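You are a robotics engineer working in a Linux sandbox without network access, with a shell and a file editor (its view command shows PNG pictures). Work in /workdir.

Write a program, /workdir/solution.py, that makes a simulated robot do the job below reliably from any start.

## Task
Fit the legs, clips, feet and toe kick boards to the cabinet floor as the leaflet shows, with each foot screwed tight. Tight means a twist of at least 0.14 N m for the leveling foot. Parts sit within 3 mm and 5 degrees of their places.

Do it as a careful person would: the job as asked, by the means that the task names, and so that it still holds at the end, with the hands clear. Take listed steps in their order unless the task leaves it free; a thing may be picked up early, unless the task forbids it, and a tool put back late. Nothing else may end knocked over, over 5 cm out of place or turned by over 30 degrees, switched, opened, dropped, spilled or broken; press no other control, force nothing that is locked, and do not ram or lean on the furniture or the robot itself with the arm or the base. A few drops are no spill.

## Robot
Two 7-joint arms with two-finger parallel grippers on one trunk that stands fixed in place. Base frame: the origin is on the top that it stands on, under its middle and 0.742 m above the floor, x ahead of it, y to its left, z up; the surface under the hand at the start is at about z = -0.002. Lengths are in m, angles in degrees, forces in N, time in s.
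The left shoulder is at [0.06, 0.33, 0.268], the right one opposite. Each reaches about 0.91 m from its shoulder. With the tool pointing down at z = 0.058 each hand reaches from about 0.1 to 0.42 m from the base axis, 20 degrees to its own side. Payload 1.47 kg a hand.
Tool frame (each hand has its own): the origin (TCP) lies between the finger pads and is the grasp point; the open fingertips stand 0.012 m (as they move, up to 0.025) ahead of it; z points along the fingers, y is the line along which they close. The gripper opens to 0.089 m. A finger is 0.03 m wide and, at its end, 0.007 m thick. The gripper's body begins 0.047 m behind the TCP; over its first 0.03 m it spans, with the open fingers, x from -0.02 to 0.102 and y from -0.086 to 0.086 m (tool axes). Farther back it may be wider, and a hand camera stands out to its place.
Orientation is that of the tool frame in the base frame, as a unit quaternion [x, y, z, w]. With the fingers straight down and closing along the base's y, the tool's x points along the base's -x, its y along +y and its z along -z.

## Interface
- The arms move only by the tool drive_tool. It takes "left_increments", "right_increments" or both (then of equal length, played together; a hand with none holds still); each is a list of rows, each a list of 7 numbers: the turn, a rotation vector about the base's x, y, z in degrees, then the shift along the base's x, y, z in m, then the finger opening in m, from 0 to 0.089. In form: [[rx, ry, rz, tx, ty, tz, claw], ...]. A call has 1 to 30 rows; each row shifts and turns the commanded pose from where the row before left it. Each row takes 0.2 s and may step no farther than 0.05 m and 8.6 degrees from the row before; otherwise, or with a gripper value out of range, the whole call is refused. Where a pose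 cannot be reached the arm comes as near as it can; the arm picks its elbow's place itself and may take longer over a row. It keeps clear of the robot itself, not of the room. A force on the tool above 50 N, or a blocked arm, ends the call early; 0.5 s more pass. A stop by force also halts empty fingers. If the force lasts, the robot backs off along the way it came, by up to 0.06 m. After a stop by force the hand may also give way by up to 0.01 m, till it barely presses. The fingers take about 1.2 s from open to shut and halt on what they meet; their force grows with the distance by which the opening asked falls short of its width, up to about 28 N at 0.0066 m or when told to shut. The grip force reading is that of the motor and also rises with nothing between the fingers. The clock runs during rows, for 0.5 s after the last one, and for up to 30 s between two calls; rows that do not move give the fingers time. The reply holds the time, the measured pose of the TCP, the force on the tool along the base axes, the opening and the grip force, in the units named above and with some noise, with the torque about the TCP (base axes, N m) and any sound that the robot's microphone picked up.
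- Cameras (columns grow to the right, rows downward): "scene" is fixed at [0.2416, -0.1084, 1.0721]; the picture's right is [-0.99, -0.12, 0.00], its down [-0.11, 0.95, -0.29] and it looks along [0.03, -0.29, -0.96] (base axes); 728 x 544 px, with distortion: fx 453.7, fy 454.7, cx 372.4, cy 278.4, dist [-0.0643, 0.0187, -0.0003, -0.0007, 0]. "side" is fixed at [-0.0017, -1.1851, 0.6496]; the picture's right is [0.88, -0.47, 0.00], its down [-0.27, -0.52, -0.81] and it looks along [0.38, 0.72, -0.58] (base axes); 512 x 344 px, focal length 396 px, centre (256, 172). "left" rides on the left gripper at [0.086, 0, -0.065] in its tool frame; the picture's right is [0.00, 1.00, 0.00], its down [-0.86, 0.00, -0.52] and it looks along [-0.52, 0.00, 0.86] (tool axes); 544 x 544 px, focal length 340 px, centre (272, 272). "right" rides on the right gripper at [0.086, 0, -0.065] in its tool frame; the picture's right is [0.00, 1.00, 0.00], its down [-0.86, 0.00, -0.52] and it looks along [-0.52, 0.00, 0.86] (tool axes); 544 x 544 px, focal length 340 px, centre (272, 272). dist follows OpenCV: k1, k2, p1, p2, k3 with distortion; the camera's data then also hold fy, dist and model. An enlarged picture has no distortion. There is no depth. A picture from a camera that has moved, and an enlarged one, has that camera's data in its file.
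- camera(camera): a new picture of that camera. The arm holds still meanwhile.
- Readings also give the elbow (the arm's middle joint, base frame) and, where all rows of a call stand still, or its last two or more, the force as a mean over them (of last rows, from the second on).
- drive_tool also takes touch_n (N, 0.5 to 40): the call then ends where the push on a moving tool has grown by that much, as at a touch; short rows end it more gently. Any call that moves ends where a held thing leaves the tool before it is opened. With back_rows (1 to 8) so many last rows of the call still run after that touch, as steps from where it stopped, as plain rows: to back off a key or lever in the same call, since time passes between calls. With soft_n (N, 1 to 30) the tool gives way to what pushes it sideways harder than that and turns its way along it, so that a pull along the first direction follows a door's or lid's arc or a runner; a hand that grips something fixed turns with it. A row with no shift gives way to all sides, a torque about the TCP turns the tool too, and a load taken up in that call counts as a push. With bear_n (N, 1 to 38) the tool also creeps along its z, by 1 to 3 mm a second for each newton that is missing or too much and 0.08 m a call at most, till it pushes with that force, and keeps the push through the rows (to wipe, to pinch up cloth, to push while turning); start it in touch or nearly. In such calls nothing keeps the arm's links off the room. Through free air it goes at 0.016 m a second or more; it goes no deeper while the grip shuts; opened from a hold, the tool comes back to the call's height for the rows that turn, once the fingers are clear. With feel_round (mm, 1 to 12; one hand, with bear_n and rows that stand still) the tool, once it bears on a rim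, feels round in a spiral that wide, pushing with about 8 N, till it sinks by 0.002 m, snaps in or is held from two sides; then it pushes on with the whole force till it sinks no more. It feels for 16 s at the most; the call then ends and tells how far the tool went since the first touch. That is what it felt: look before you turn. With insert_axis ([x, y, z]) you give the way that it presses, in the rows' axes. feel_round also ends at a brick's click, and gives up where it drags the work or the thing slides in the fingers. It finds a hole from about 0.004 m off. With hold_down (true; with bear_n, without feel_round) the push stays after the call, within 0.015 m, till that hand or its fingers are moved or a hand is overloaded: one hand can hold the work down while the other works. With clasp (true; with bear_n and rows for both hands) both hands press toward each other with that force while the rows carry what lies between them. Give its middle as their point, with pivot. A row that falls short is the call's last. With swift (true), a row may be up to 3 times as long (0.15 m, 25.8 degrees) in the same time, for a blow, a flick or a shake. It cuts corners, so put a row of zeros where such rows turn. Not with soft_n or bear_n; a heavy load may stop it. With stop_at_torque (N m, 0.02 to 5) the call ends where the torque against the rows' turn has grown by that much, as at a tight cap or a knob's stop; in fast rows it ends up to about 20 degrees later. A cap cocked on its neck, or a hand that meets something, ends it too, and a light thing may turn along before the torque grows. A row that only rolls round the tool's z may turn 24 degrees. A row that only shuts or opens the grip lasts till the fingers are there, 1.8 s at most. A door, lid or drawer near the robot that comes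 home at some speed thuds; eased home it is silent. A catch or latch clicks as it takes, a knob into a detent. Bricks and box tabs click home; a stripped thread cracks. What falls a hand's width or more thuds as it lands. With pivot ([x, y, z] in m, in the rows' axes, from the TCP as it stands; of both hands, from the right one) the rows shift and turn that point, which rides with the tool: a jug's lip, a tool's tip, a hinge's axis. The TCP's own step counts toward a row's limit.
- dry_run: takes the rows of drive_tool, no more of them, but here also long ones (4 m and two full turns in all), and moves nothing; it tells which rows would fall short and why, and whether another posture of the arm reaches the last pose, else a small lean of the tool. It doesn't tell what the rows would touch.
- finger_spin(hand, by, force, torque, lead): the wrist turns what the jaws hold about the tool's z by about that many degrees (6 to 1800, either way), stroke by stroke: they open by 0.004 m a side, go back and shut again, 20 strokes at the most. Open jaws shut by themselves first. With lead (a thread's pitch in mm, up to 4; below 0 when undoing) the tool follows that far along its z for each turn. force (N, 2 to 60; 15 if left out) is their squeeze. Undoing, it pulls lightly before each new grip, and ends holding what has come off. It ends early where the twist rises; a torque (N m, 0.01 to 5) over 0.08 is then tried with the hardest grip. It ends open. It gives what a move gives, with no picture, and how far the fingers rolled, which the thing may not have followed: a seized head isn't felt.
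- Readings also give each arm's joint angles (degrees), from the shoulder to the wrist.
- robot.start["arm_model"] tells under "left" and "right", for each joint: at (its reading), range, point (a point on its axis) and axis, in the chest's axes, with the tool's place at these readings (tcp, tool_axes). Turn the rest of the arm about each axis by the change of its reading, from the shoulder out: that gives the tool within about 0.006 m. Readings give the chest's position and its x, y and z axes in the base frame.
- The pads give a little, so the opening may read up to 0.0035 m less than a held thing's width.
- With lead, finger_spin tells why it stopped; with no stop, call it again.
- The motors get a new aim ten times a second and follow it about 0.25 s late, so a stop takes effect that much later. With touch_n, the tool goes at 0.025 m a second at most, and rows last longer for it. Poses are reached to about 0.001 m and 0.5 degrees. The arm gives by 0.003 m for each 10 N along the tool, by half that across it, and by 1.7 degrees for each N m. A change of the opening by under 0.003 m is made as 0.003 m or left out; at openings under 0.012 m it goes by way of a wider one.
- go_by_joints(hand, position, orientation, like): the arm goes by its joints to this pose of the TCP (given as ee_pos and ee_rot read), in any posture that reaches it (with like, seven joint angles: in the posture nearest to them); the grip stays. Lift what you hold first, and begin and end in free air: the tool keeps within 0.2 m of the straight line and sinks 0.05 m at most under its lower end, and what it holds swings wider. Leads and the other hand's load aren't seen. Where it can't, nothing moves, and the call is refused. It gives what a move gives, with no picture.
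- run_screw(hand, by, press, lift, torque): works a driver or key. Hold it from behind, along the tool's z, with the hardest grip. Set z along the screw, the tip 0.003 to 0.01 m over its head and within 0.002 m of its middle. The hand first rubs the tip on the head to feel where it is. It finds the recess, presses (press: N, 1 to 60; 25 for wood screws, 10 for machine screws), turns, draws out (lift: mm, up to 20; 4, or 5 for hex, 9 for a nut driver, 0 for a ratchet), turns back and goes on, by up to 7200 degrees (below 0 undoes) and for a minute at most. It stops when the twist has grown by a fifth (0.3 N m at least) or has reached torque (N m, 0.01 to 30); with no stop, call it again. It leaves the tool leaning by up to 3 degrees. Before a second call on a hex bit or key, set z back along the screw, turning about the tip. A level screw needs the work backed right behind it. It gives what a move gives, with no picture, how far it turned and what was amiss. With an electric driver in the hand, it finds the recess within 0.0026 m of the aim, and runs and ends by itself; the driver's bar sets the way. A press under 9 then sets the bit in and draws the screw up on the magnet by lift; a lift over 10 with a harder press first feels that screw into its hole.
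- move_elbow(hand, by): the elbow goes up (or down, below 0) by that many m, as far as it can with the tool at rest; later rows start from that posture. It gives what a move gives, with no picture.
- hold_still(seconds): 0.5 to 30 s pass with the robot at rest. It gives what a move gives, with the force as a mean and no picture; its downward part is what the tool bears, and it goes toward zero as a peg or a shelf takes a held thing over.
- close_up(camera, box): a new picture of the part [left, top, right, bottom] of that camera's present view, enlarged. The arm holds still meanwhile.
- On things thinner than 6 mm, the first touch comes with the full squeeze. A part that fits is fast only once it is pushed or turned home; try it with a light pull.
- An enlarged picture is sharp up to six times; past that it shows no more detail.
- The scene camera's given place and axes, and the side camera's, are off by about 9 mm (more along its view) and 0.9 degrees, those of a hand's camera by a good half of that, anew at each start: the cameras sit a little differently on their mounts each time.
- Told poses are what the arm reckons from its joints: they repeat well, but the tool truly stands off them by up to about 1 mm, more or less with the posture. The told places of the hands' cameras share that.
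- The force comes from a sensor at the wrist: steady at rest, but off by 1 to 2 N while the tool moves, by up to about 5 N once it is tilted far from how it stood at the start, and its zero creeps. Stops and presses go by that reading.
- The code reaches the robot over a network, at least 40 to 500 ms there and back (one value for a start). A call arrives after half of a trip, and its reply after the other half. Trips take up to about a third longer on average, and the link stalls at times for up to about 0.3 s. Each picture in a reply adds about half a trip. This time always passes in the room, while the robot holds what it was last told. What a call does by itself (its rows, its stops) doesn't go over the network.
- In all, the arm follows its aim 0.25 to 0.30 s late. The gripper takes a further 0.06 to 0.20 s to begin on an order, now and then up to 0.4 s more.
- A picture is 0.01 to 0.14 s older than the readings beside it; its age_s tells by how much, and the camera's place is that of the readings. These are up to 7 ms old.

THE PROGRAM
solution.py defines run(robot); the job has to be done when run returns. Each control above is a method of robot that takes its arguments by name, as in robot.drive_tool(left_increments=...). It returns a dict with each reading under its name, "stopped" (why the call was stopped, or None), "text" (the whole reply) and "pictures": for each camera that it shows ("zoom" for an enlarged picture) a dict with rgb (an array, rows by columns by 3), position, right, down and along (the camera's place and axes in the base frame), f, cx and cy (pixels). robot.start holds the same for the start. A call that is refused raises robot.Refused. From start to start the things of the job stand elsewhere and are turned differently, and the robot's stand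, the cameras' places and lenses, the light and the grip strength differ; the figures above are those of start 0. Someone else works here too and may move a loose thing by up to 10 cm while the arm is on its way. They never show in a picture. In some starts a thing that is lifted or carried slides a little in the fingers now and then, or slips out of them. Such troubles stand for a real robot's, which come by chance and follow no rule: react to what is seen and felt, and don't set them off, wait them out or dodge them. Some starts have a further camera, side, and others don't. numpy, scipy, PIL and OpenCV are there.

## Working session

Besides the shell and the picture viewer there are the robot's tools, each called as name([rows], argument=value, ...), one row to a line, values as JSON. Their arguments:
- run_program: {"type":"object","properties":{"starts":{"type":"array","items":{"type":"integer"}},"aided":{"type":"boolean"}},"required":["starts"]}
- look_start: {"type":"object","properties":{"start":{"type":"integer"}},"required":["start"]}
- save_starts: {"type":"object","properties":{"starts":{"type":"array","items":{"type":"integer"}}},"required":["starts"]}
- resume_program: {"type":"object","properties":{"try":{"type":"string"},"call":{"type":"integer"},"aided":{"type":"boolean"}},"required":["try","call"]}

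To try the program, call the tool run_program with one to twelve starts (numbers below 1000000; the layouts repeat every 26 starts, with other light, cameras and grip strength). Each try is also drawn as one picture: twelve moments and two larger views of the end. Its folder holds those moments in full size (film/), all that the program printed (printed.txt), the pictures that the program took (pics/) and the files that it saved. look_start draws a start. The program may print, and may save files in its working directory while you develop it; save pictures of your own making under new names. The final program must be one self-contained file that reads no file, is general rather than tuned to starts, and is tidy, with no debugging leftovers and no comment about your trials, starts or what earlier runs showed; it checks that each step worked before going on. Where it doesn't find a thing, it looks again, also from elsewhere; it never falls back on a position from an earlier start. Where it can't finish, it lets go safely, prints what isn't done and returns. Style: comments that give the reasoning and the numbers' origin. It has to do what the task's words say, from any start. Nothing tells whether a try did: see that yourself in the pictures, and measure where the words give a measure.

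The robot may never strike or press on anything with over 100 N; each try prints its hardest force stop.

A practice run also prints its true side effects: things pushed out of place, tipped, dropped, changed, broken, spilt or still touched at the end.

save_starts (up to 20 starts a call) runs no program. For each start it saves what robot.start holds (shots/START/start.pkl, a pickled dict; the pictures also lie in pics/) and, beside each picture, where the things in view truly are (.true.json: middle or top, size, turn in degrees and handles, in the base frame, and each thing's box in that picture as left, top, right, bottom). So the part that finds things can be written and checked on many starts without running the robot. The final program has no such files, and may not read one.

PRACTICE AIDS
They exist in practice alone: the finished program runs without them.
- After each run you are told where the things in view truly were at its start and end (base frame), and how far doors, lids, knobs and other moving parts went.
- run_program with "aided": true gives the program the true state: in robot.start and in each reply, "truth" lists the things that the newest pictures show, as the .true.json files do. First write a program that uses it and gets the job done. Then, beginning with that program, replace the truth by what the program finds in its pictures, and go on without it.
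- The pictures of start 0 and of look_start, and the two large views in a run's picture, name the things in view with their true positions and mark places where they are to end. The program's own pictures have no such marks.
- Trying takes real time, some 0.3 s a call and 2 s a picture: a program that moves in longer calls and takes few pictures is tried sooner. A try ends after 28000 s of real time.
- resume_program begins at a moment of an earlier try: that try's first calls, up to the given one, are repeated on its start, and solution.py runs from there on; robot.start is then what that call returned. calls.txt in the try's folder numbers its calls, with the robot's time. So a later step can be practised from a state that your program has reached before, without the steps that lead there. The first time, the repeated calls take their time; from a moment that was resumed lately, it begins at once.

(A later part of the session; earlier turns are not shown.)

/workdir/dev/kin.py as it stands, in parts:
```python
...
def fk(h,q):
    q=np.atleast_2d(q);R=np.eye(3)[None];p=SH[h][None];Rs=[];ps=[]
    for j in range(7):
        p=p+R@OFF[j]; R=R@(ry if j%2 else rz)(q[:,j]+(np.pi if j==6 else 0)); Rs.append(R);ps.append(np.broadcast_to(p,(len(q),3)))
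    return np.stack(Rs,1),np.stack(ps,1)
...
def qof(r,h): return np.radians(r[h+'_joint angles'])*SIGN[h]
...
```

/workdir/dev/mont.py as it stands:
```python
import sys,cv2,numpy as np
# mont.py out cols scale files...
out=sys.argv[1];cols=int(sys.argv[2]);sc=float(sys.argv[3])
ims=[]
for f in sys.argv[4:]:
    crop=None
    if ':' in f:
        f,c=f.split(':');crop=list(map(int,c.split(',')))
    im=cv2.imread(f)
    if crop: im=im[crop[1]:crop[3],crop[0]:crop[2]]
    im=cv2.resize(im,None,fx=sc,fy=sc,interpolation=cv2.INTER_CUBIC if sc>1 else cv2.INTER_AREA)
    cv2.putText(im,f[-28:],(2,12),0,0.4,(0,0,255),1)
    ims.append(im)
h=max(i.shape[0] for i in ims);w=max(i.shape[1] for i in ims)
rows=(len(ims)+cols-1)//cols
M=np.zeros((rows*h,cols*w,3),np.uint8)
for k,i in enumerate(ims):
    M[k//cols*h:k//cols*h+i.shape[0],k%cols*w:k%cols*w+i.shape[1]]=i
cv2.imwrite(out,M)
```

View /workdir/v/a.jpg

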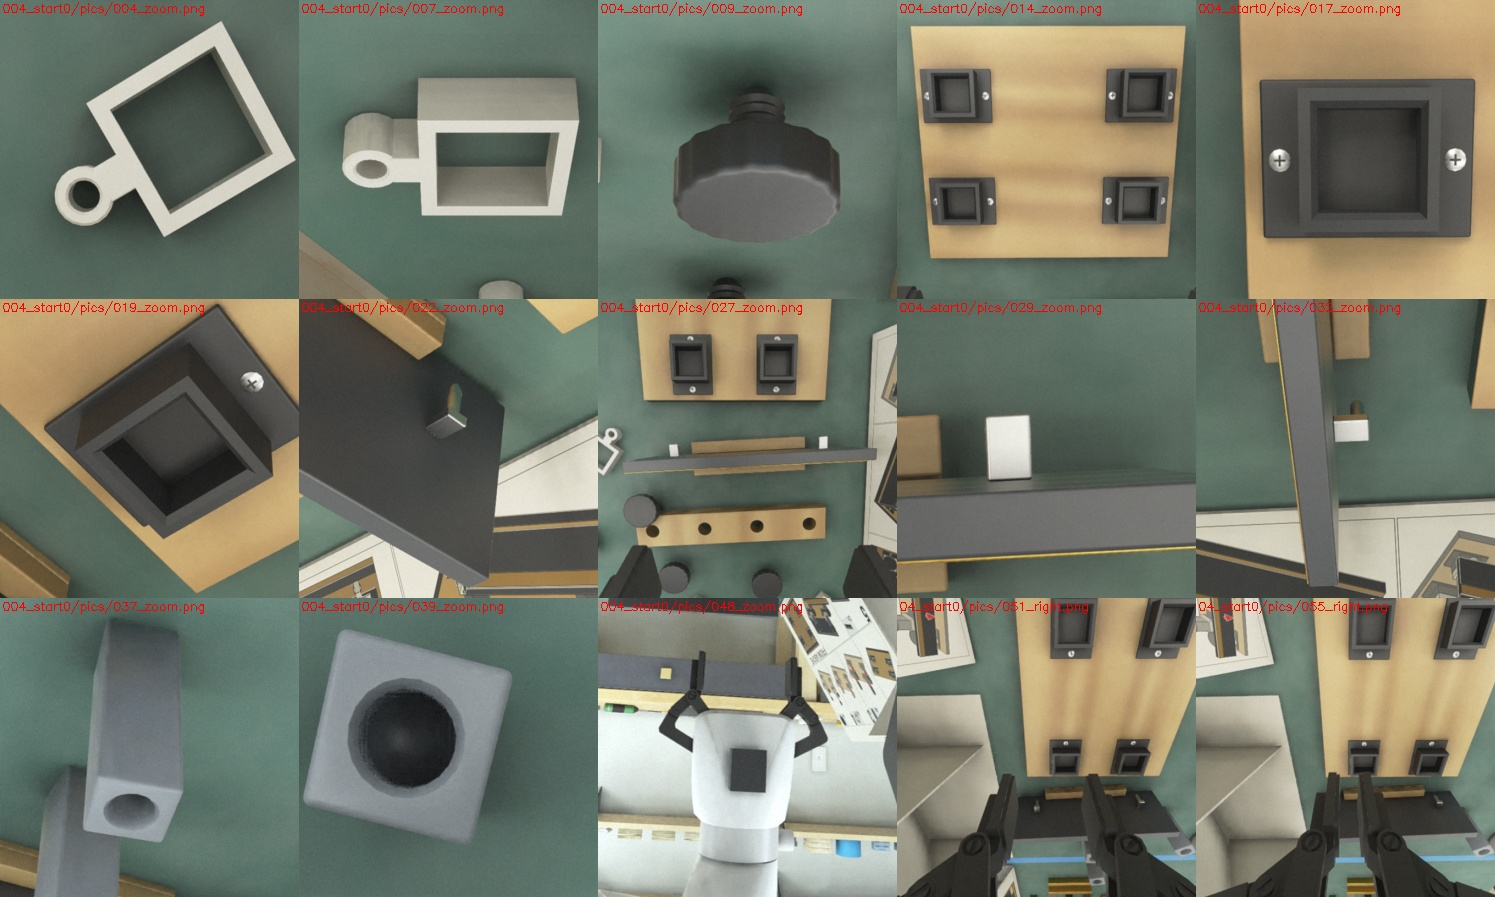

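View /workdir/v/b.jpg

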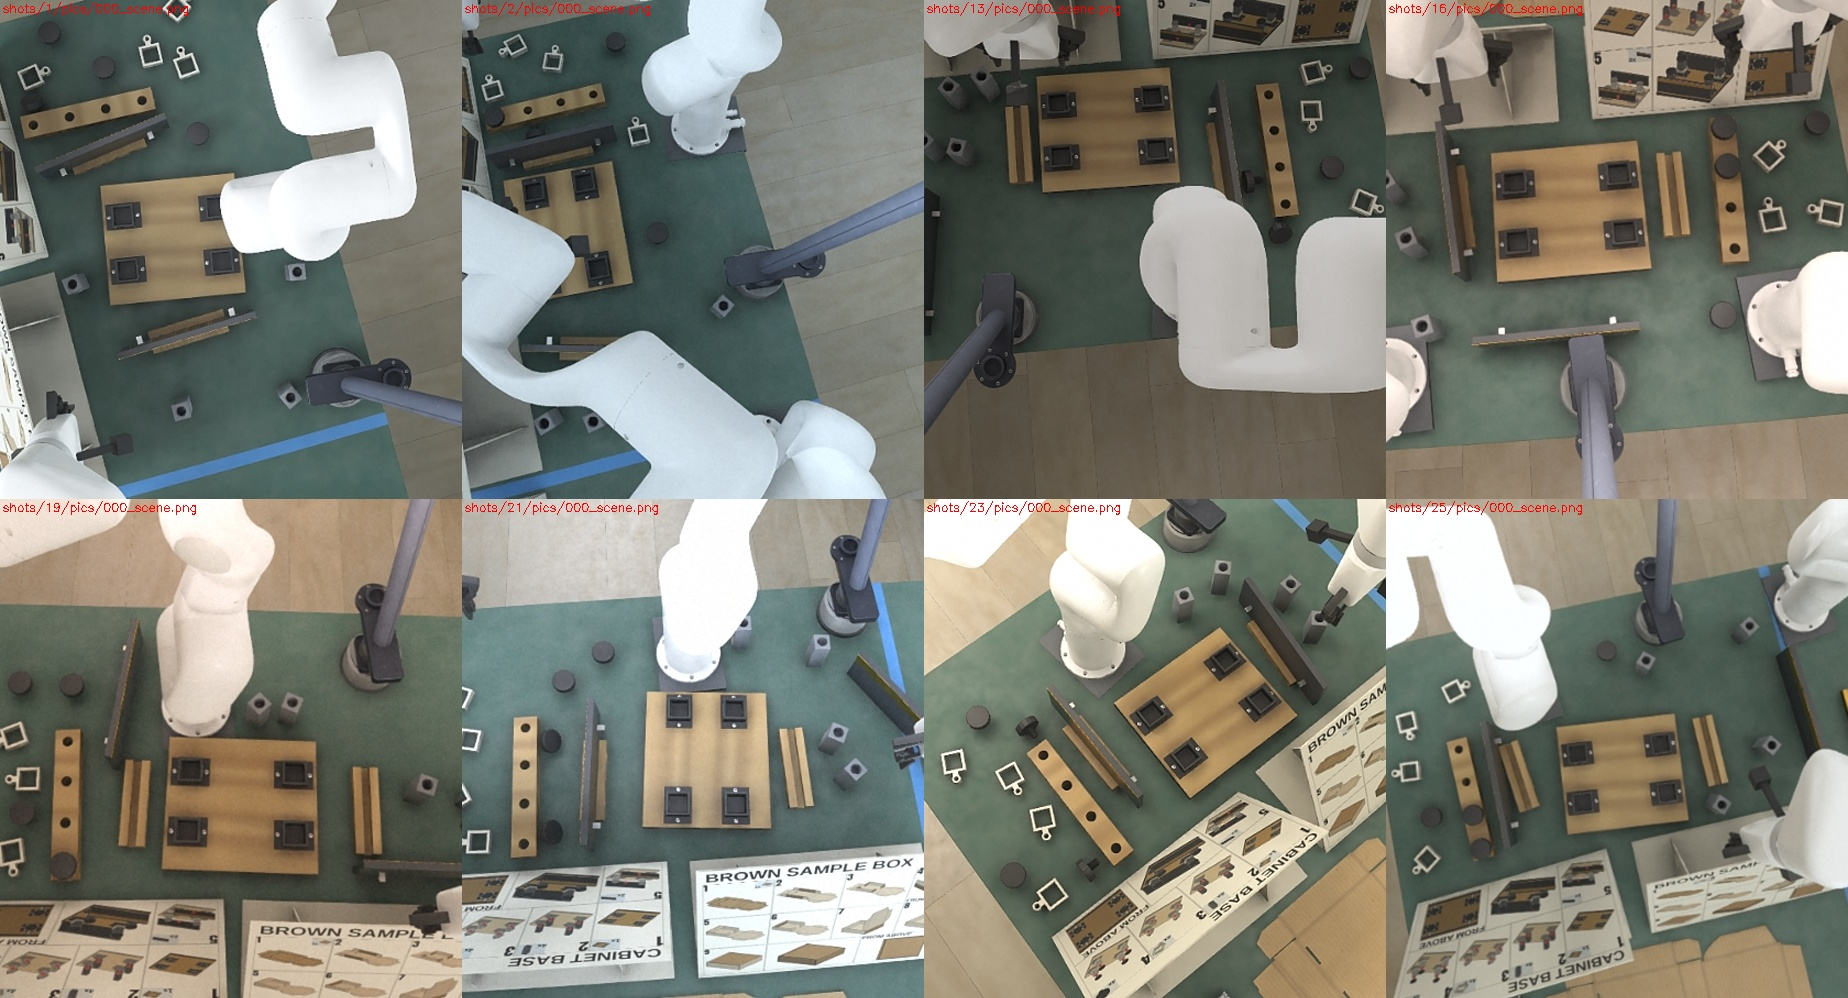

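```bash
cd /workdir && cat > solution.py <<'EOF'
import time
def run(robot):
    t=time.time()
    robot.hold_still(seconds=20)
    t1=time.time()
    x=0
    while time.process_time()<6: x+=1
    t2=time.time()
    r=robot.hold_still(seconds=0.5)
    print('%.1f %.1f %.1f %.1f'%(t%10000,t1%10000,t2%10000,time.time()%10000),r['time_s'])
EOF
```

```text
(no output)
```

run_program(starts=[0,1,2,3,4,5])

```text
start 0: the program ran to its end; ended at 27 s after 2 calls; force stops 0; side effects: none; picture: runs/009_start0/film.png
truly, at the start (base frame, m): cabinet floor middle [0.32, -0.337, 0.018], turned -90.0 degrees; cabinet leg middle [0.086, -0.201, 0.041], turned 29.0 degrees; toe kick clip middle [0.363, -0.825, 0.005], turned -104.0 degrees; cabinet leg middle [0.314, -0.07, 0.041], turned -90.0 degrees; toe kick clip middle [0.144, -0.527, 0.005], turned 143.0 degrees; cabinet leg middle [0.297, 0.017, 0.041], turned 16.0 degrees; toe kick clip middle [0.259, -0.791, 0.005], turned -30.0 degrees; cabinet leg middle [0.156, -0.091, 0.041], turned 37.0 degrees; toe kick clip middle [0.454, -0.785, 0.005], turned -35.0 degrees; toe kick board middle [0.328, -0.154, 0.048], turned -176.0 degrees; toe kick board middle [0.339, -0.53, 0.048], turned 3.0 degrees; leveling foot middle [0.197, -0.609, 0.02], turned -153.0 degrees; leveling foot middle [0.105, -0.663, 0.016], turned 11.0 degrees; leveling foot middle [0.233, -0.709, 0.016], turned -85.0 degrees; leveling foot middle [0.366, -0.72, 0.016], turned -25.0 degrees; leaflet middle [0.588, -0.132, 0.131], turned 91.0 degrees
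truly, at the end (base frame, m): cabinet floor middle [0.32, -0.337, 0.018], turned -90.0 degrees; cabinet leg middle [0.086, -0.201, 0.041], turned 29.0 degrees; toe kick clip middle [0.363, -0.825, 0.005], turned -104.0 degrees; cabinet leg middle [0.314, -0.07, 0.041], turned -90.0 degrees; toe kick clip middle [0.144, -0.527, 0.005], turned 143.0 degrees; cabinet leg middle [0.297, 0.017, 0.041], turned 16.0 degrees; toe kick clip middle [0.259, -0.791, 0.005], turned -30.0 degrees; cabinet leg middle [0.156, -0.091, 0.041], turned 37.0 degrees; toe kick clip middle [0.454, -0.785, 0.005], turned -35.0 degrees; toe kick board middle [0.328, -0.154, 0.048], turned -176.0 degrees; toe kick board middle [0.339, -0.53, 0.048], turned 3.0 degrees; leveling foot middle [0.197, -0.609, 0.02], turned -153.0 degrees; leveling foot middle [0.105, -0.663, 0.016], turned 11.0 degrees; leveling foot middle [0.233, -0.709, 0.016], turned -85.0 degrees; leveling foot middle [0.366, -0.72, 0.016], turned -25.0 degrees; leaflet middle [0.588, -0.132, 0.131], turned 91.0 degrees
9546.1 9558.2 9565.5 9570.3 27.4

start 1: the program ran to its end; ended at 28 s after 2 calls; force stops 0; side effects: none; picture: runs/009_start1/film.png
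truly, at the start (base frame, m): cabinet floor middle [0.274, -0.309, 0.01], turned -3.0 degrees; cabinet leg middle [0.302, 0.004, 0.033], turned -173.0 degrees; toe kick clip middle [0.263, -0.684, -0.002], turned 4.0 degrees; cabinet leg middle [0.102, 0.011, 0.033], turned -59.0 degrees; toe kick clip middle [0.493, -0.669, -0.002], turned -75.0 degrees; cabinet leg middle [0.054, -0.211, 0.033], turned 177.0 degrees; toe kick clip middle [0.198, -0.651, -0.002], turned 11.0 degrees; cabinet leg middle [0.465, -0.252, 0.033], turned 105.0 degrees; toe kick clip middle [0.189, -0.767, -0.002], turned -50.0 degrees; toe kick board middle [0.272, -0.137, 0.041], turned -172.0 degrees; toe kick board middle [0.373, -0.493, 0.041], turned 14.0 degrees; leveling foot middle [0.505, -0.607, 0.006], turned -108.0 degrees; leveling foot middle [0.195, -0.501, 0.008], turned 165.0 degrees; leveling foot middle [0.355, -0.658, 0.008], turned 85.0 degrees; leveling foot middle [0.451, -0.744, 0.008], turned 77.0 degrees; leaflet middle [0.583, -0.062, 0.124], turned 96.0 degrees
truly, at the end (base frame, m): cabinet floor middle [0.274, -0.309, 0.01], turned -3.0 degrees; cabinet leg middle [0.302, 0.004, 0.033], turned -173.0 degrees; toe kick clip middle [0.263, -0.684, -0.002], turned 4.0 degrees; cabinet leg middle [0.102, 0.011, 0.033], turned -59.0 degrees; toe kick clip middle [0.493, -0.669, -0.002], turned -75.0 degrees; cabinet leg middle [0.054, -0.211, 0.033], turned 177.0 degrees; toe kick clip middle [0.198, -0.651, -0.002], turned 11.0 degrees; cabinet leg middle [0.465, -0.252, 0.033], turned 105.0 degrees; toe kick clip middle [0.189, -0.767, -0.002], turned -50.0 degrees; toe kick board middle [0.272, -0.137, 0.041], turned -172.0 degrees; toe kick board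 middle [0.373, -0.493, 0.041], turned 14.0 degrees; leveling foot middle [0.505, -0.607, 0.006], turned -108.0 degrees; leveling foot middle [0.195, -0.501, 0.008], turned 165.0 degrees; leveling foot middle [0.355, -0.658, 0.008], turned 85.0 degrees; leveling foot middle [0.451, -0.744, 0.008], turned 77.0 degrees; leaflet middle [0.583, -0.062, 0.124], turned 96.0 degrees
9564.3 9579.2 9585.2 9590.2 27.5

start 2: the program ran to its end; ended at 28 s after 2 calls; force stops 0; side effects: none; picture: runs/009_start2/film.png
truly, at the start (base frame, m): cabinet floor middle [0.369, -0.144, 0.017], turned -88.0 degrees; toe kick clip middle [0.357, -0.544, 0.005], turned -15.0 degrees; cabinet leg middle [0.087, 0.058, 0.04], turned 39.0 degrees; toe kick clip middle [0.195, -0.342, 0.005], turned 5.0 degrees; cabinet leg middle [0.351, 0.222, 0.04], turned -164.0 degrees; toe kick clip middle [0.449, -0.585, 0.005], turned 111.0 degrees; cabinet leg middle [0.438, 0.213, 0.04], turned 113.0 degrees; toe kick clip middle [0.5, -0.494, 0.005], turned 11.0 degrees; toe kick board middle [0.333, 0.09, 0.048], turned 170.0 degrees; toe kick board middle [0.371, -0.312, 0.048], turned 5.0 degrees; leveling foot middle [0.214, -0.55, 0.015], turned -36.0 degrees; leveling foot middle [0.187, -0.109, 0.015], turned -137.0 degrees; leveling foot middle [0.412, -0.367, 0.02], turned 5.0 degrees; leveling foot middle [0.494, -0.41, 0.02], turned -84.0 degrees; leaflet middle [0.625, -0.356, 0.131], turned -85.0 degrees; foot holder middle [0.386, -0.421, 0.011], turned -84.0 degrees
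truly, at the end (base frame, m): cabinet floor middle [0.369, -0.144, 0.017], turned -88.0 degrees; toe kick clip middle [0.357, -0.544, 0.005], turned -15.0 degrees; cabinet leg middle [0.087, 0.058, 0.04], turned 39.0 degrees; toe kick clip middle [0.195, -0.342, 0.005], turned 5.0 degrees; cabinet leg middle [0.351, 0.222, 0.04], turned -164.0 degrees; toe kick clip middle [0.449, -0.585, 0.005], turned 111.0 degrees; cabinet leg middle [0.438, 0.213, 0.04], turned 113.0 degrees; toe kick clip middle [0.5, -0.494, 0.005], turned 11.0 degrees; toe kick board middle [0.333, 0.09, 0.048], turned 170.0 degrees; toe kick board middle [0.371, -0.312, 0.048], turned 5.0 degrees; leveling foot middle [0.214, -0.55, 0.015], turned -36.0 degrees; leveling foot middle [0.187, -0.109, 0.015], turned -137.0 degrees; leveling foot middle [0.412, -0.367, 0.02], turned 5.0 degrees; leveling foot middle [0.494, -0.41, 0.02], turned -84.0 degrees; leaflet middle [0.625, -0.356, 0.131], turned -85.0 degrees; foot holder middle [0.386, -0.421, 0.011], turned -84.0 degrees
9548.6 9562.4 9571.9 9577.0 27.8

start 3: the program ran to its end; ended at 28 s after 2 calls; force stops 0; side effects: none; picture: runs/009_start3/film.png
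truly, at the start (base frame, m): cabinet floor middle [0.359, -0.209, 0.017], turned -91.0 degrees; cabinet leg middle [0.18, -0.141, 0.04], turned -175.0 degrees; toe kick clip middle [0.192, -0.62, 0.004], turned 81.0 degrees; cabinet leg middle [0.093, -0.131, 0.04], turned -32.0 degrees; toe kick clip middle [0.171, -0.301, 0.004], turned 94.0 degrees; cabinet leg middle [0.314, 0.187, 0.04], turned 39.0 degrees; toe kick clip middle [0.301, -0.672, 0.004], turned 111.0 degrees; cabinet leg middle [0.086, 0.098, 0.04], turned 170.0 degrees; toe kick clip middle [0.275, -0.596, 0.004], turned -99.0 degrees; toe kick board middle [0.314, 0.017, 0.047], turned -165.0 degrees; toe kick board middle [0.359, -0.404, 0.047], turned -2.0 degrees; leveling foot middle [0.076, -0.458, 0.015], turned -165.0 degrees; leveling foot middle [0.47, -0.598, 0.015], turned -12.0 degrees; leveling foot middle [0.189, -0.479, 0.015], turned 92.0 degrees; leveling foot middle [0.473, -0.496, 0.02], turned -83.0 degrees; leaflet middle [0.589, 0.001, 0.13], turned 93.0 degrees
truly, at the end (base frame, m): cabinet floor middle [0.359, -0.209, 0.017], turned -91.0 degrees; cabinet leg middle [0.18, -0.141, 0.04], turned -175.0 degrees; toe kick clip middle [0.192, -0.62, 0.004], turned 81.0 degrees; cabinet leg middle [0.093, -0.131, 0.04], turned -32.0 degrees; toe kick clip middle [0.171, -0.301, 0.004], turned 94.0 degrees; cabinet leg middle [0.314, 0.187, 0.04], turned 39.0 degrees; toe kick clip middle [0.301, -0.672, 0.004], turned 111.0 degrees; cabinet leg middle [0.086, 0.098, 0.04], turned 170.0 degrees; toe kick clip middle [0.275, -0.596, 0.004], turned -99.0 degrees; toe kick board middle [0.314, 0.017, 0.047], turned -165.0 degrees; toe kick board middle [0.359, -0.404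, 0.047], turned -2.0 degrees; leveling foot middle [0.076, -0.458, 0.015], turned -165.0 degrees; leveling foot middle [0.47, -0.598, 0.015], turned -12.0 degrees; leveling foot middle [0.189, -0.479, 0.015], turned 92.0 degrees; leveling foot middle [0.473, -0.496, 0.02], turned -83.0 degrees; leaflet middle [0.589, 0.001, 0.13], turned 93.0 degrees
9548.3 9563.5 9572.2 9577.7 27.6

start 4: the program ran to its end; ended at 28 s after 2 calls; force stops 0; side effects: none; picture: runs/009_start4/film.png
truly, at the start (base frame, m): cabinet floor middle [0.311, -0.362, 0.019], turned -93.0 degrees; cabinet leg middle [0.397, -0.117, 0.042], turned 71.0 degrees; toe kick clip middle [0.148, -0.754, 0.006], turned 5.0 degrees; cabinet leg middle [0.265, -0.087, 0.042], turned -167.0 degrees; toe kick clip middle [0.318, -0.787, 0.006], turned 88.0 degrees; cabinet leg middle [0.384, -0.054, 0.042], turned -4.0 degrees; toe kick clip middle [0.232, -0.784, 0.006], turned -58.0 degrees; cabinet leg middle [0.438, -0.204, 0.042], turned 159.0 degrees; toe kick clip middle [0.389, -0.849, 0.006], turned -3.0 degrees; toe kick board middle [0.164, -0.058, 0.044], turned 72.0 degrees; toe kick board middle [0.312, -0.547, 0.049], turned -15.0 degrees; leveling foot middle [0.036, -0.434, 0.017], turned 124.0 degrees; leveling foot middle [0.081, -0.603, 0.017], turned 93.0 degrees; leveling foot middle [0.323, -0.69, 0.014], turned 29.0 degrees; leveling foot middle [0.068, -0.747, 0.017], turned -57.0 degrees; leaflet middle [0.578, -0.186, 0.132], turned 87.0 degrees
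truly, at the end (base frame, m): cabinet floor middle [0.311, -0.362, 0.019], turned -93.0 degrees; cabinet leg middle [0.397, -0.117, 0.042], turned 71.0 degrees; toe kick clip middle [0.148, -0.754, 0.006], turned 5.0 degrees; cabinet leg middle [0.265, -0.087, 0.042], turned -167.0 degrees; toe kick clip middle [0.318, -0.787, 0.006], turned 88.0 degrees; cabinet leg middle [0.384, -0.054, 0.042], turned -4.0 degrees; toe kick clip middle [0.232, -0.784, 0.006], turned -58.0 degrees; cabinet leg middle [0.438, -0.204, 0.042], turned 159.0 degrees; toe kick clip middle [0.389, -0.849, 0.006], turned -3.0 degrees; toe kick board middle [0.164, -0.058, 0.044], turned 72.0 degrees; toe kick board middle [0.312, -0.547, 0.049], turned -15.0 degrees; leveling foot middle [0.036, -0.434, 0.017], turned 124.0 degrees; leveling foot middle [0.081, -0.603, 0.017], turned 93.0 degrees; leveling foot middle [0.323, -0.69, 0.014], turned 29.0 degrees; leveling foot middle [0.068, -0.747, 0.017], turned -57.0 degrees; leaflet middle [0.578, -0.186, 0.132], turned 87.0 degrees
9566.4 9580.4 9586.4 9591.6 27.6

start 5: the program ran to its end; ended at 28 s after 2 calls; force stops 0; side effects: none; picture: runs/009_start5/film.png
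truly, at the start (base frame, m): cabinet floor middle [0.348, -0.359, 0.017], turned -85.0 degrees; cabinet leg middle [0.415, -0.079, 0.04], turned -79.0 degrees; toe kick clip middle [0.194, -0.788, 0.004], turned -110.0 degrees; cabinet leg middle [0.216, 0.037, 0.04], turned 48.0 degrees; toe kick clip middle [0.086, -0.717, 0.004], turned -174.0 degrees; cabinet leg middle [0.139, -0.219, 0.04], turned 20.0 degrees; toe kick clip middle [0.13, -0.498, 0.004], turned -178.0 degrees; cabinet leg middle [0.359, -0.042, 0.04], turned 42.0 degrees; toe kick clip middle [0.448, -0.788, 0.004], turned 26.0 degrees; toe kick board middle [0.194, -0.066, 0.042], turned 1.0 degrees; toe kick board middle [0.34, -0.55, 0.047], turned 11.0 degrees; leveling foot middle [0.277, -0.742, 0.015], turned 106.0 degrees; leveling foot middle [0.343, -0.737, 0.015], turned -84.0 degrees; leveling foot middle [0.397, -0.66, 0.02], turned -89.0 degrees; leveling foot middle [0.469, -0.658, 0.02], turned -89.0 degrees; leaflet middle [0.584, -0.136, 0.13], turned 92.0 degrees
truly, at the end (base frame, m): cabinet floor middle [0.348, -0.359, 0.017], turned -85.0 degrees; cabinet leg middle [0.415, -0.079, 0.04], turned -79.0 degrees; toe kick clip middle [0.194, -0.788, 0.004], turned -110.0 degrees; cabinet leg middle [0.216, 0.037, 0.04], turned 48.0 degrees; toe kick clip middle [0.086, -0.717, 0.004], turned -174.0 degrees; cabinet leg middle [0.139, -0.219, 0.04], turned 20.0 degrees; toe kick clip middle [0.13, -0.498, 0.004], turned -178.0 degrees; cabinet leg middle [0.359, -0.042, 0.04], turned 42.0 degrees; toe kick clip middle [0.448, -0.788, 0.004], turned 26.0 degrees; toe kick board middle [0.194, -0.066, 0.042], turned 1.0 degrees; toe kick board middle [0.34, -0.55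, 0.047], turned 11.0 degrees; leveling foot middle [0.277, -0.742, 0.015], turned 106.0 degrees; leveling foot middle [0.343, -0.737, 0.015], turned -84.0 degrees; leveling foot middle [0.397, -0.66, 0.02], turned -89.0 degrees; leveling foot middle [0.469, -0.658, 0.02], turned -89.0 degrees; leaflet middle [0.584, -0.136, 0.13], turned 92.0 degrees
9548.5 9561.9 9571.4 9576.1 27.6
```

```bash
cd /workdir && cat > /tmp/b.py <<'EOF'
import sys,pickle; sys.path.insert(0,'dev')
from kin import *
np.set_printoptions(precision=1,suppress=True,linewidth=170)
def track(h,q,rows):
    R,p=fk(h,q);Rt,pt=R[0,6],p[0,6]
    for r in rows:
        for k in range(2):
            Rt=Rot.from_rotvec(np.array(r[:3])/2,degrees=True).as_matrix()@Rt; pt=pt+np.array(r[3:6])/2
            for it in range(3):
                R,p=fk(h,q);R=R[0];p=p[0]
                ax=np.array([R[j][:,1 if j%2 else 2] for j in range(7)])
                J=np.r_[np.cross(ax,p[6]-p).T,ax.T]
                e=np.r_[pt-p[6],Rot.from_matrix(Rt@R[6].T).as_rotvec()]
                q=q+np.linalg.pinv(J)@e
    return q
L=pickle.load(open('runs/007_start0/log.pkl','rb'))
for a,b in zip(L,L[1:]):
    if b[1]=='drive_tool':
        h='right' if 'right_increments' in b[2] else 'left'; rows=np.array(b[2][h+'_increments']); s=rows.sum(0)
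        if np.abs(s[3:6]).max()<.05 and np.abs(s[:3]).max()<20: continue
        q0=qof(a[4],h);q1=qof(b[4],h)
        print(b[0],'%.1fs'%(b[4]['time_s']-a[4]['time_s']),len(rows),s[2].round(),(s[3:6]*1000),'q0',np.degrees(q0).round().astype(int),'dq',np.degrees(q1-q0),'pred',np.degrees(track(h,q0,rows)-q0))
print(L[-1][3]['text'])
EOF
python3 /tmp/b.py
```

```text
5 2.1s 7 0.0 [   0.    0. -128.] q0 [ 41 -18   4 140   2  58  44] dq [ -1.1  15.4   1.4   9.6  -0.8 -24.9   0.6] pred [ -0.2  15.3   0.5   9.6  -0.9 -24.9   0.7]
8 2.0s 7 0.0 [  0.   0. 158.] q0 [ 40  -3   5 150   1  34  45] dq [  1.6 -17.5  -2.1 -12.9   0.7  30.1  -0.6] pred [  0.2 -17.1  -0.7 -13.2   1.1  30.3  -1. ]
12 1.8s 6 0.0 [   0.    0. -113.] q0 [-11 -29  -5 144  -3  65 -15] dq [  0.2  10.8  -1.2  11.8  -0.1 -22.6  -0.5] pred [  0.1  10.8  -1.   11.7  -0.  -22.5  -0.4]
22 0.9s 2 0.0 [ 0.  0. 50.] q0 [-11 -14  -7 156  -2  37 -16] dq [-0.2 -7.5  0.4 -3.5 -0.5 10.8  0.4] pred [-0.2 -7.3  0.5 -3.6 -0.4 10.9  0.4]
24 1.3s 3 0.0 [ 0.  0. 60.] q0 [-11 -21  -6 153  -3  48 -15] dq [ 0.1 -5.7  0.5 -6.2  0.1 12.   0.2] pred [-0.  -5.7  0.5 -6.3  0.1 11.9  0.2]
28 2.0s 7 0.0 [   0.    0. -128.] q0 [ 55  -7   1 130   0  57  40] dq [ -1.1  13.5   1.1   8.9  -0.4 -22.3   0.2] pred [  0.   13.6   0.    8.7  -0.1 -22.3   0. ]
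31 2.2s 7 0.0 [  0.   0. 158.] q0 [ 54   6   2 139   0  35  40] dq [ -1.3 -15.5   1.1 -12.1   0.7  27.5  -0.6] pred [ -0.1 -15.5  -0.1 -11.9   0.5  27.4  -0.3]
35 1.8s 6 0.0 [   0.    0. -113.] q0 [ 15 -29   0 144   0  65  15] dq [ -0.3  10.6   0.3  12.    0.1 -22.6  -0.1] pred [ -0.   10.7   0.   11.8  -0.  -22.5   0.1]
45 0.9s 2 0.0 [ 0.  0. 50.] q0 [ 14 -16   0 157   0  39  15] dq [-0.1 -7.1  0.1 -3.7  0.1 10.6 -0.1] pred [ 0.  -7.  -0.  -3.8  0.  10.8 -0. ]
47 1.3s 3 0.0 [ 0.  0. 60.] q0 [ 14 -23   1 153   0  50  14] dq [-0.1 -5.3  0.1 -6.5  0.1 11.9 -0.1] pred [-0.  -5.3 -0.1 -6.5 -0.  11.8 -0. ]
51 2.3s 9 0.0 [   0.    0. -176.] q0 [-30   8 -38 114   6  60  50] dq [ -6.6  19.4   8.1   8.1  17.1 -24.  -11.8] pred [ -6.6  19.4   8.2   8.1  17.1 -23.9 -11.9]
54 2.6s 9 0.0 [  0.   0. 206.] q0 [-36  28 -29 122  23  36  38] dq [  7.7 -21.3  -9.1 -11.3 -18.6  28.7  13. ] pred [  7.5 -21.3  -9.  -11.1 -18.6  28.5  13. ]
58 1.4s 4 0.0 [  0.   0. -65.] q0 [-23 -26   5 147   3  60 -20] dq [  0.3   6.4   0.3   6.6  -0.1 -13.1   0.3] pred [ -0.    6.5   0.6   6.5   0.1 -13.    0.1]
64 1.2s 20 0.0 [  0.   0. -80.] q0 [-23 -18   5 154   3  44 -21] dq [ 0.   0.3  0.   0.   0.  -0.2  0. ] pred [ -0.2  14.2   0.4   3.8  -0.5 -18.    0.3]
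70 1.4s 4 0.0 [ 0.  0. 90.] q0 [-23 -18   4 154   4  43 -21] dq [ 0.4 -9.4 -0.9 -8.7 -0.5 18.1  0.4] pred [-0.1 -9.2 -0.5 -8.9 -0.3 18.1  0.2]
72 1.0s 2 0.0 [ 0.  0. 50.] q0 [-22 -27   4 146   3  61 -20] dq [ 0.2 -2.1 -0.5 -6.8 -0.3  8.7  0.2] pred [-0.1 -2.2 -0.2 -6.7 -0.2  8.9  0.1]
76 2.4s 9 0.0 [   0.    0. -176.] q0 [-55  24  -4  90   2  66 135] dq [ -0.3  13.7   0.6   9.2   1.1 -22.9  -1.2] pred [ -0.3  13.8   0.6   9.2   1.  -23.   -0.6]
79 2.4s 9 0.0 [  0.   0. 206.] q0 [-55  38  -3  99   3  43 134] dq [  0.9 -14.8  -1.3 -12.7  -0.9  27.6   0.6] pred [  0.3 -14.8  -0.7 -12.7  -1.1  27.5   0.7]
83 1.4s 4 0.0 [  0.   0. -65.] q0 [ 15 -26   0 147   0  60  15] dq [ -0.2   6.1   0.2   6.9   0.  -13.1   0.1] pred [ -0.    6.4   0.    6.6  -0.1 -13.    0.1]
89 1.1s 20 0.0 [  0.   0. -80.] q0 [ 14 -18   1 155   0  43  17] dq [ 0.1  0.1  0.  -0.1  0.   0.2 -0.7] pred [ -0.3  14.6   0.2   3.6  -0.7 -18.2   0.6]
95 1.3s 4 0.0 [ 0.  0. 90.] q0 [ 14 -18   1 155   0  43  16] dq [-0.2 -9.4  0.  -8.8  0.2 18.1 -0.2] pred [ 0.  -9.3 -0.2 -8.9  0.1 18.2 -0.1]
97 1.1s 2 0.0 [ 0.  0. 50.] q0 [ 14 -28   1 146   0  61  15] dq [-0.1 -2.1  0.  -6.9  0.   9.  -0.1] pred [-0.  -2.2 -0.1 -6.7 -0.   9.  -0. ]
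101 2.2s 8 0.0 [   0.    0. -155.] q0 [-61  -8  -4 131  -1  58 -65] dq [  1.1  17.7  -1.2   9.5   3.1 -27.4  -2.5] pred [ -0.1  17.8   0.1   9.3   2.1 -27.1  -1.5]
104 2.5s 8 0.0 [  0.   0. 185.] q0 [-60  10  -6 140   2  30 -67] dq [  1.7 -19.8  -1.5 -12.5  -3.4  32.1   2.7] pred [  0.2 -19.6  -0.1 -12.7  -3.1  32.2   2.5]
119 1.2s 3 0.0 [ 0.  0. 70.] q0 [-12 -19  -6 154  -3  45 -16] dq [ 0.  -7.3  0.5 -6.8  0.  14.   0.3] pred [-0.1 -7.3  0.6 -6.9 -0.  14.2  0.2]
124 2.2s 8 0.0 [   0.    0. -155.] q0 [-24   7 -29 114   4  60 -55] dq [ -4.   15.7   4.8   8.3  11.1 -22.2  -7.8] pred [ -3.6  15.9   4.5   8.3  11.5 -22.2  -8. ]
127 2.4s 8 0.0 [  0.   0. 185.] q0 [-28  23 -24 122  15  38 -62] dq [  3.5 -17.5  -4.2 -11.7 -12.3  27.    8.5] pred [  4.  -17.6  -4.8 -11.5 -12.3  27.    8.6]
135 3.9s 16 -280.0 [0. 0. 0.] q0 [  17  -22   -2  154   -1   48 -134] dq [-45.   -6.8  45.   -1.1  25.9   4.2 259.4] pred [-48.4  -8.5  48.   -1.6  28.4   5.6 257.3]
138 3.4s 14 280.0 [0. 0. 0.] q0 [-28 -29  43 153  25  52 125] dq [  48.8    7.3  -49.     1.1  -27.3   -4.2 -258.6] pred [  48.5    7.4  -48.8    0.9  -27.2   -3.8 -258.6]
140 3.8s 16 -280.0 [0. 0. 0.] q0 [  20  -22   -6  154   -3   48 -133] dq [-45.2  -5.5  45.6  -0.6  24.8   2.5 260.7] pred [-47.9  -6.9  48.1  -1.   26.9   3.8 258.8]
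143 3.5s 14 280.0 [0. 0. 0.] q0 [-25 -27  40 153  22  50 127] dq [  49.4    5.5  -50.     0.8  -26.6   -3.1 -259.3] pred [  47.5    5.7  -48.2    0.7  -25.8   -3.  -259.8]
145 3.8s 16 -280.0 [0. 0. 0.] q0 [  24  -21  -10  154   -5   47 -132] dq [-45.2  -3.9  45.9  -0.4  24.    1.7 261.7] pred [-46.9  -4.6  47.4  -0.8  25.1   2.7 260.3]
148 3.4s 14 280.0 [0. 0. 0.] q0 [-21 -25  36 154  19  49 130] dq [  47.6    4.1  -48.5    0.6  -25.1   -2.2 -260.8] pred [  46.3    4.2  -47.1    0.4  -24.7   -1.9 -260.8]
150 4.6s 16 -280.0 [0. 0. 0.] q0 [  27  -21  -12  154   -6   46 -131] dq [-45.   -3.   45.9  -0.3  23.5   1.2 261.9] pred [-46.1  -3.6  47.   -0.5  24.2   1.9 261.2]
153 3.4s 14 280.0 [0. 0. 0.] q0 [-18 -24  34 154  18  47 131] dq [  46.4    2.9  -47.4    0.6  -24.3   -1.7 -261.4] pred [  45.5    3.2  -46.5    0.4  -23.8   -1.6 -261.5]
155 2.2s 16 -280.0 [0. 0. 0.] q0 [  28  -21  -14  154   -7   46 -130] dq [-13.5   0.7  13.7   0.    7.   -0.5  81. ] pred [-45.4  -2.9  46.4  -0.5  23.8   1.6 261.4]
158 1.2s 3 0.0 [ 0.  0. 70.] q0 [ 15 -20   0 154   0  45 -49] dq [ 0.1 -7.4  0.  -6.8 -0.1 14.2  0.1] pred [-0.  -7.2  0.  -7.  -0.1 14.2  0.1]
163 1.8s 6 0.0 [   0.    0. -112.] q0 [ 33 -27   1 148   0  60  30] dq [ -0.7  13.7   0.9   9.6   0.  -23.4   0.1] pred [ -0.1  13.8   0.3   9.7  -0.3 -23.5   0.3]
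166 1.8s 6 0.0 [  0.   0. 142.] q0 [ 32 -14   2 157   0  36  30] dq [  0.9 -15.6  -1.1 -13.7  -0.1  29.3  -0.1] pred [  0.1 -15.5  -0.4 -13.5   0.3  29.   -0.4]
170 1.8s 6 0.0 [   0.    0. -107.] q0 [  3 -21  -4 137  -1  64  90] dq [ -0.4   8.6   0.2   8.5   0.4 -17.9  -0.4] pred [  0.1   9.6  -0.5  10.5   0.3 -20.1  -0.4]
179 1.4s 4 0.0 [ 0.  0. 80.] q0 [  2 -11  -4 145  -1  46  90] dq [-0.3 -7.4  0.6 -6.7 -0.1 13.6  0.1] pred [-0.  -7.2  0.3 -7.7 -0.2 14.9  0.3]
taken
```

```bash
cd /workdir && P=runs/004_start0/pics; python3 dev/mont.py v/a.jpg 4 0.8 $P/045_zoom.png $P/048_zoom.png $P/050_zoom.png $P/059_zoom.png; ls runs/007_start0/pics/*.png runs/008_start0/pics/*.png | tr '\n' ' ' | sed 's/runs\/00._start0\/pics\///g'
```

```text
000_left.png 000_right.png 000_scene.png 000_side.png 007_zoom.png 011_zoom.png 015_zoom.png 018_zoom.png 020_zoom.png 023_zoom.png 027_zoom.png 035_zoom.png 039_zoom.png 043_zoom.png 046_zoom.png 048_zoom.png 051_zoom.png 055_zoom.png 063_zoom.png 067_zoom.png 071_zoom.png 074_zoom.png 077_zoom.png 079_zoom.png 081_zoom.png 086_zoom.png 093_zoom.png 097_zoom.png 101_zoom.png 104_zoom.png 107_zoom.png 109_zoom.png 111_zoom.png 115_zoom.png 123_zoom.png 126_zoom.png 131_zoom.png 133_zoom.png 135_zoom.png 137_zoom.png 140_zoom.png 143_zoom.png 149_zoom.png 152_zoom.png 156_zoom.png 159_zoom.png 161_zoom.png 167_zoom.png 172_zoom.png 178_zoom.png 184_zoom.png 187_zoom.png 193_zoom.png 196_zoom.png 200_right.png 202_right.png 203_zoom.png 205_zoom.png 210_zoom.png 211_right.png 102_zoom.png 108_zoom.png 114_zoom.png 119_zoom.png 125_zoom.png 130_zoom.png 136_zoom.png 139_zoom.png 144_zoom.png 157_zoom.png 160_zoom.png 163_zoom.png 166_zoom.png 168_zoom.png 184_zoom.png 
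```

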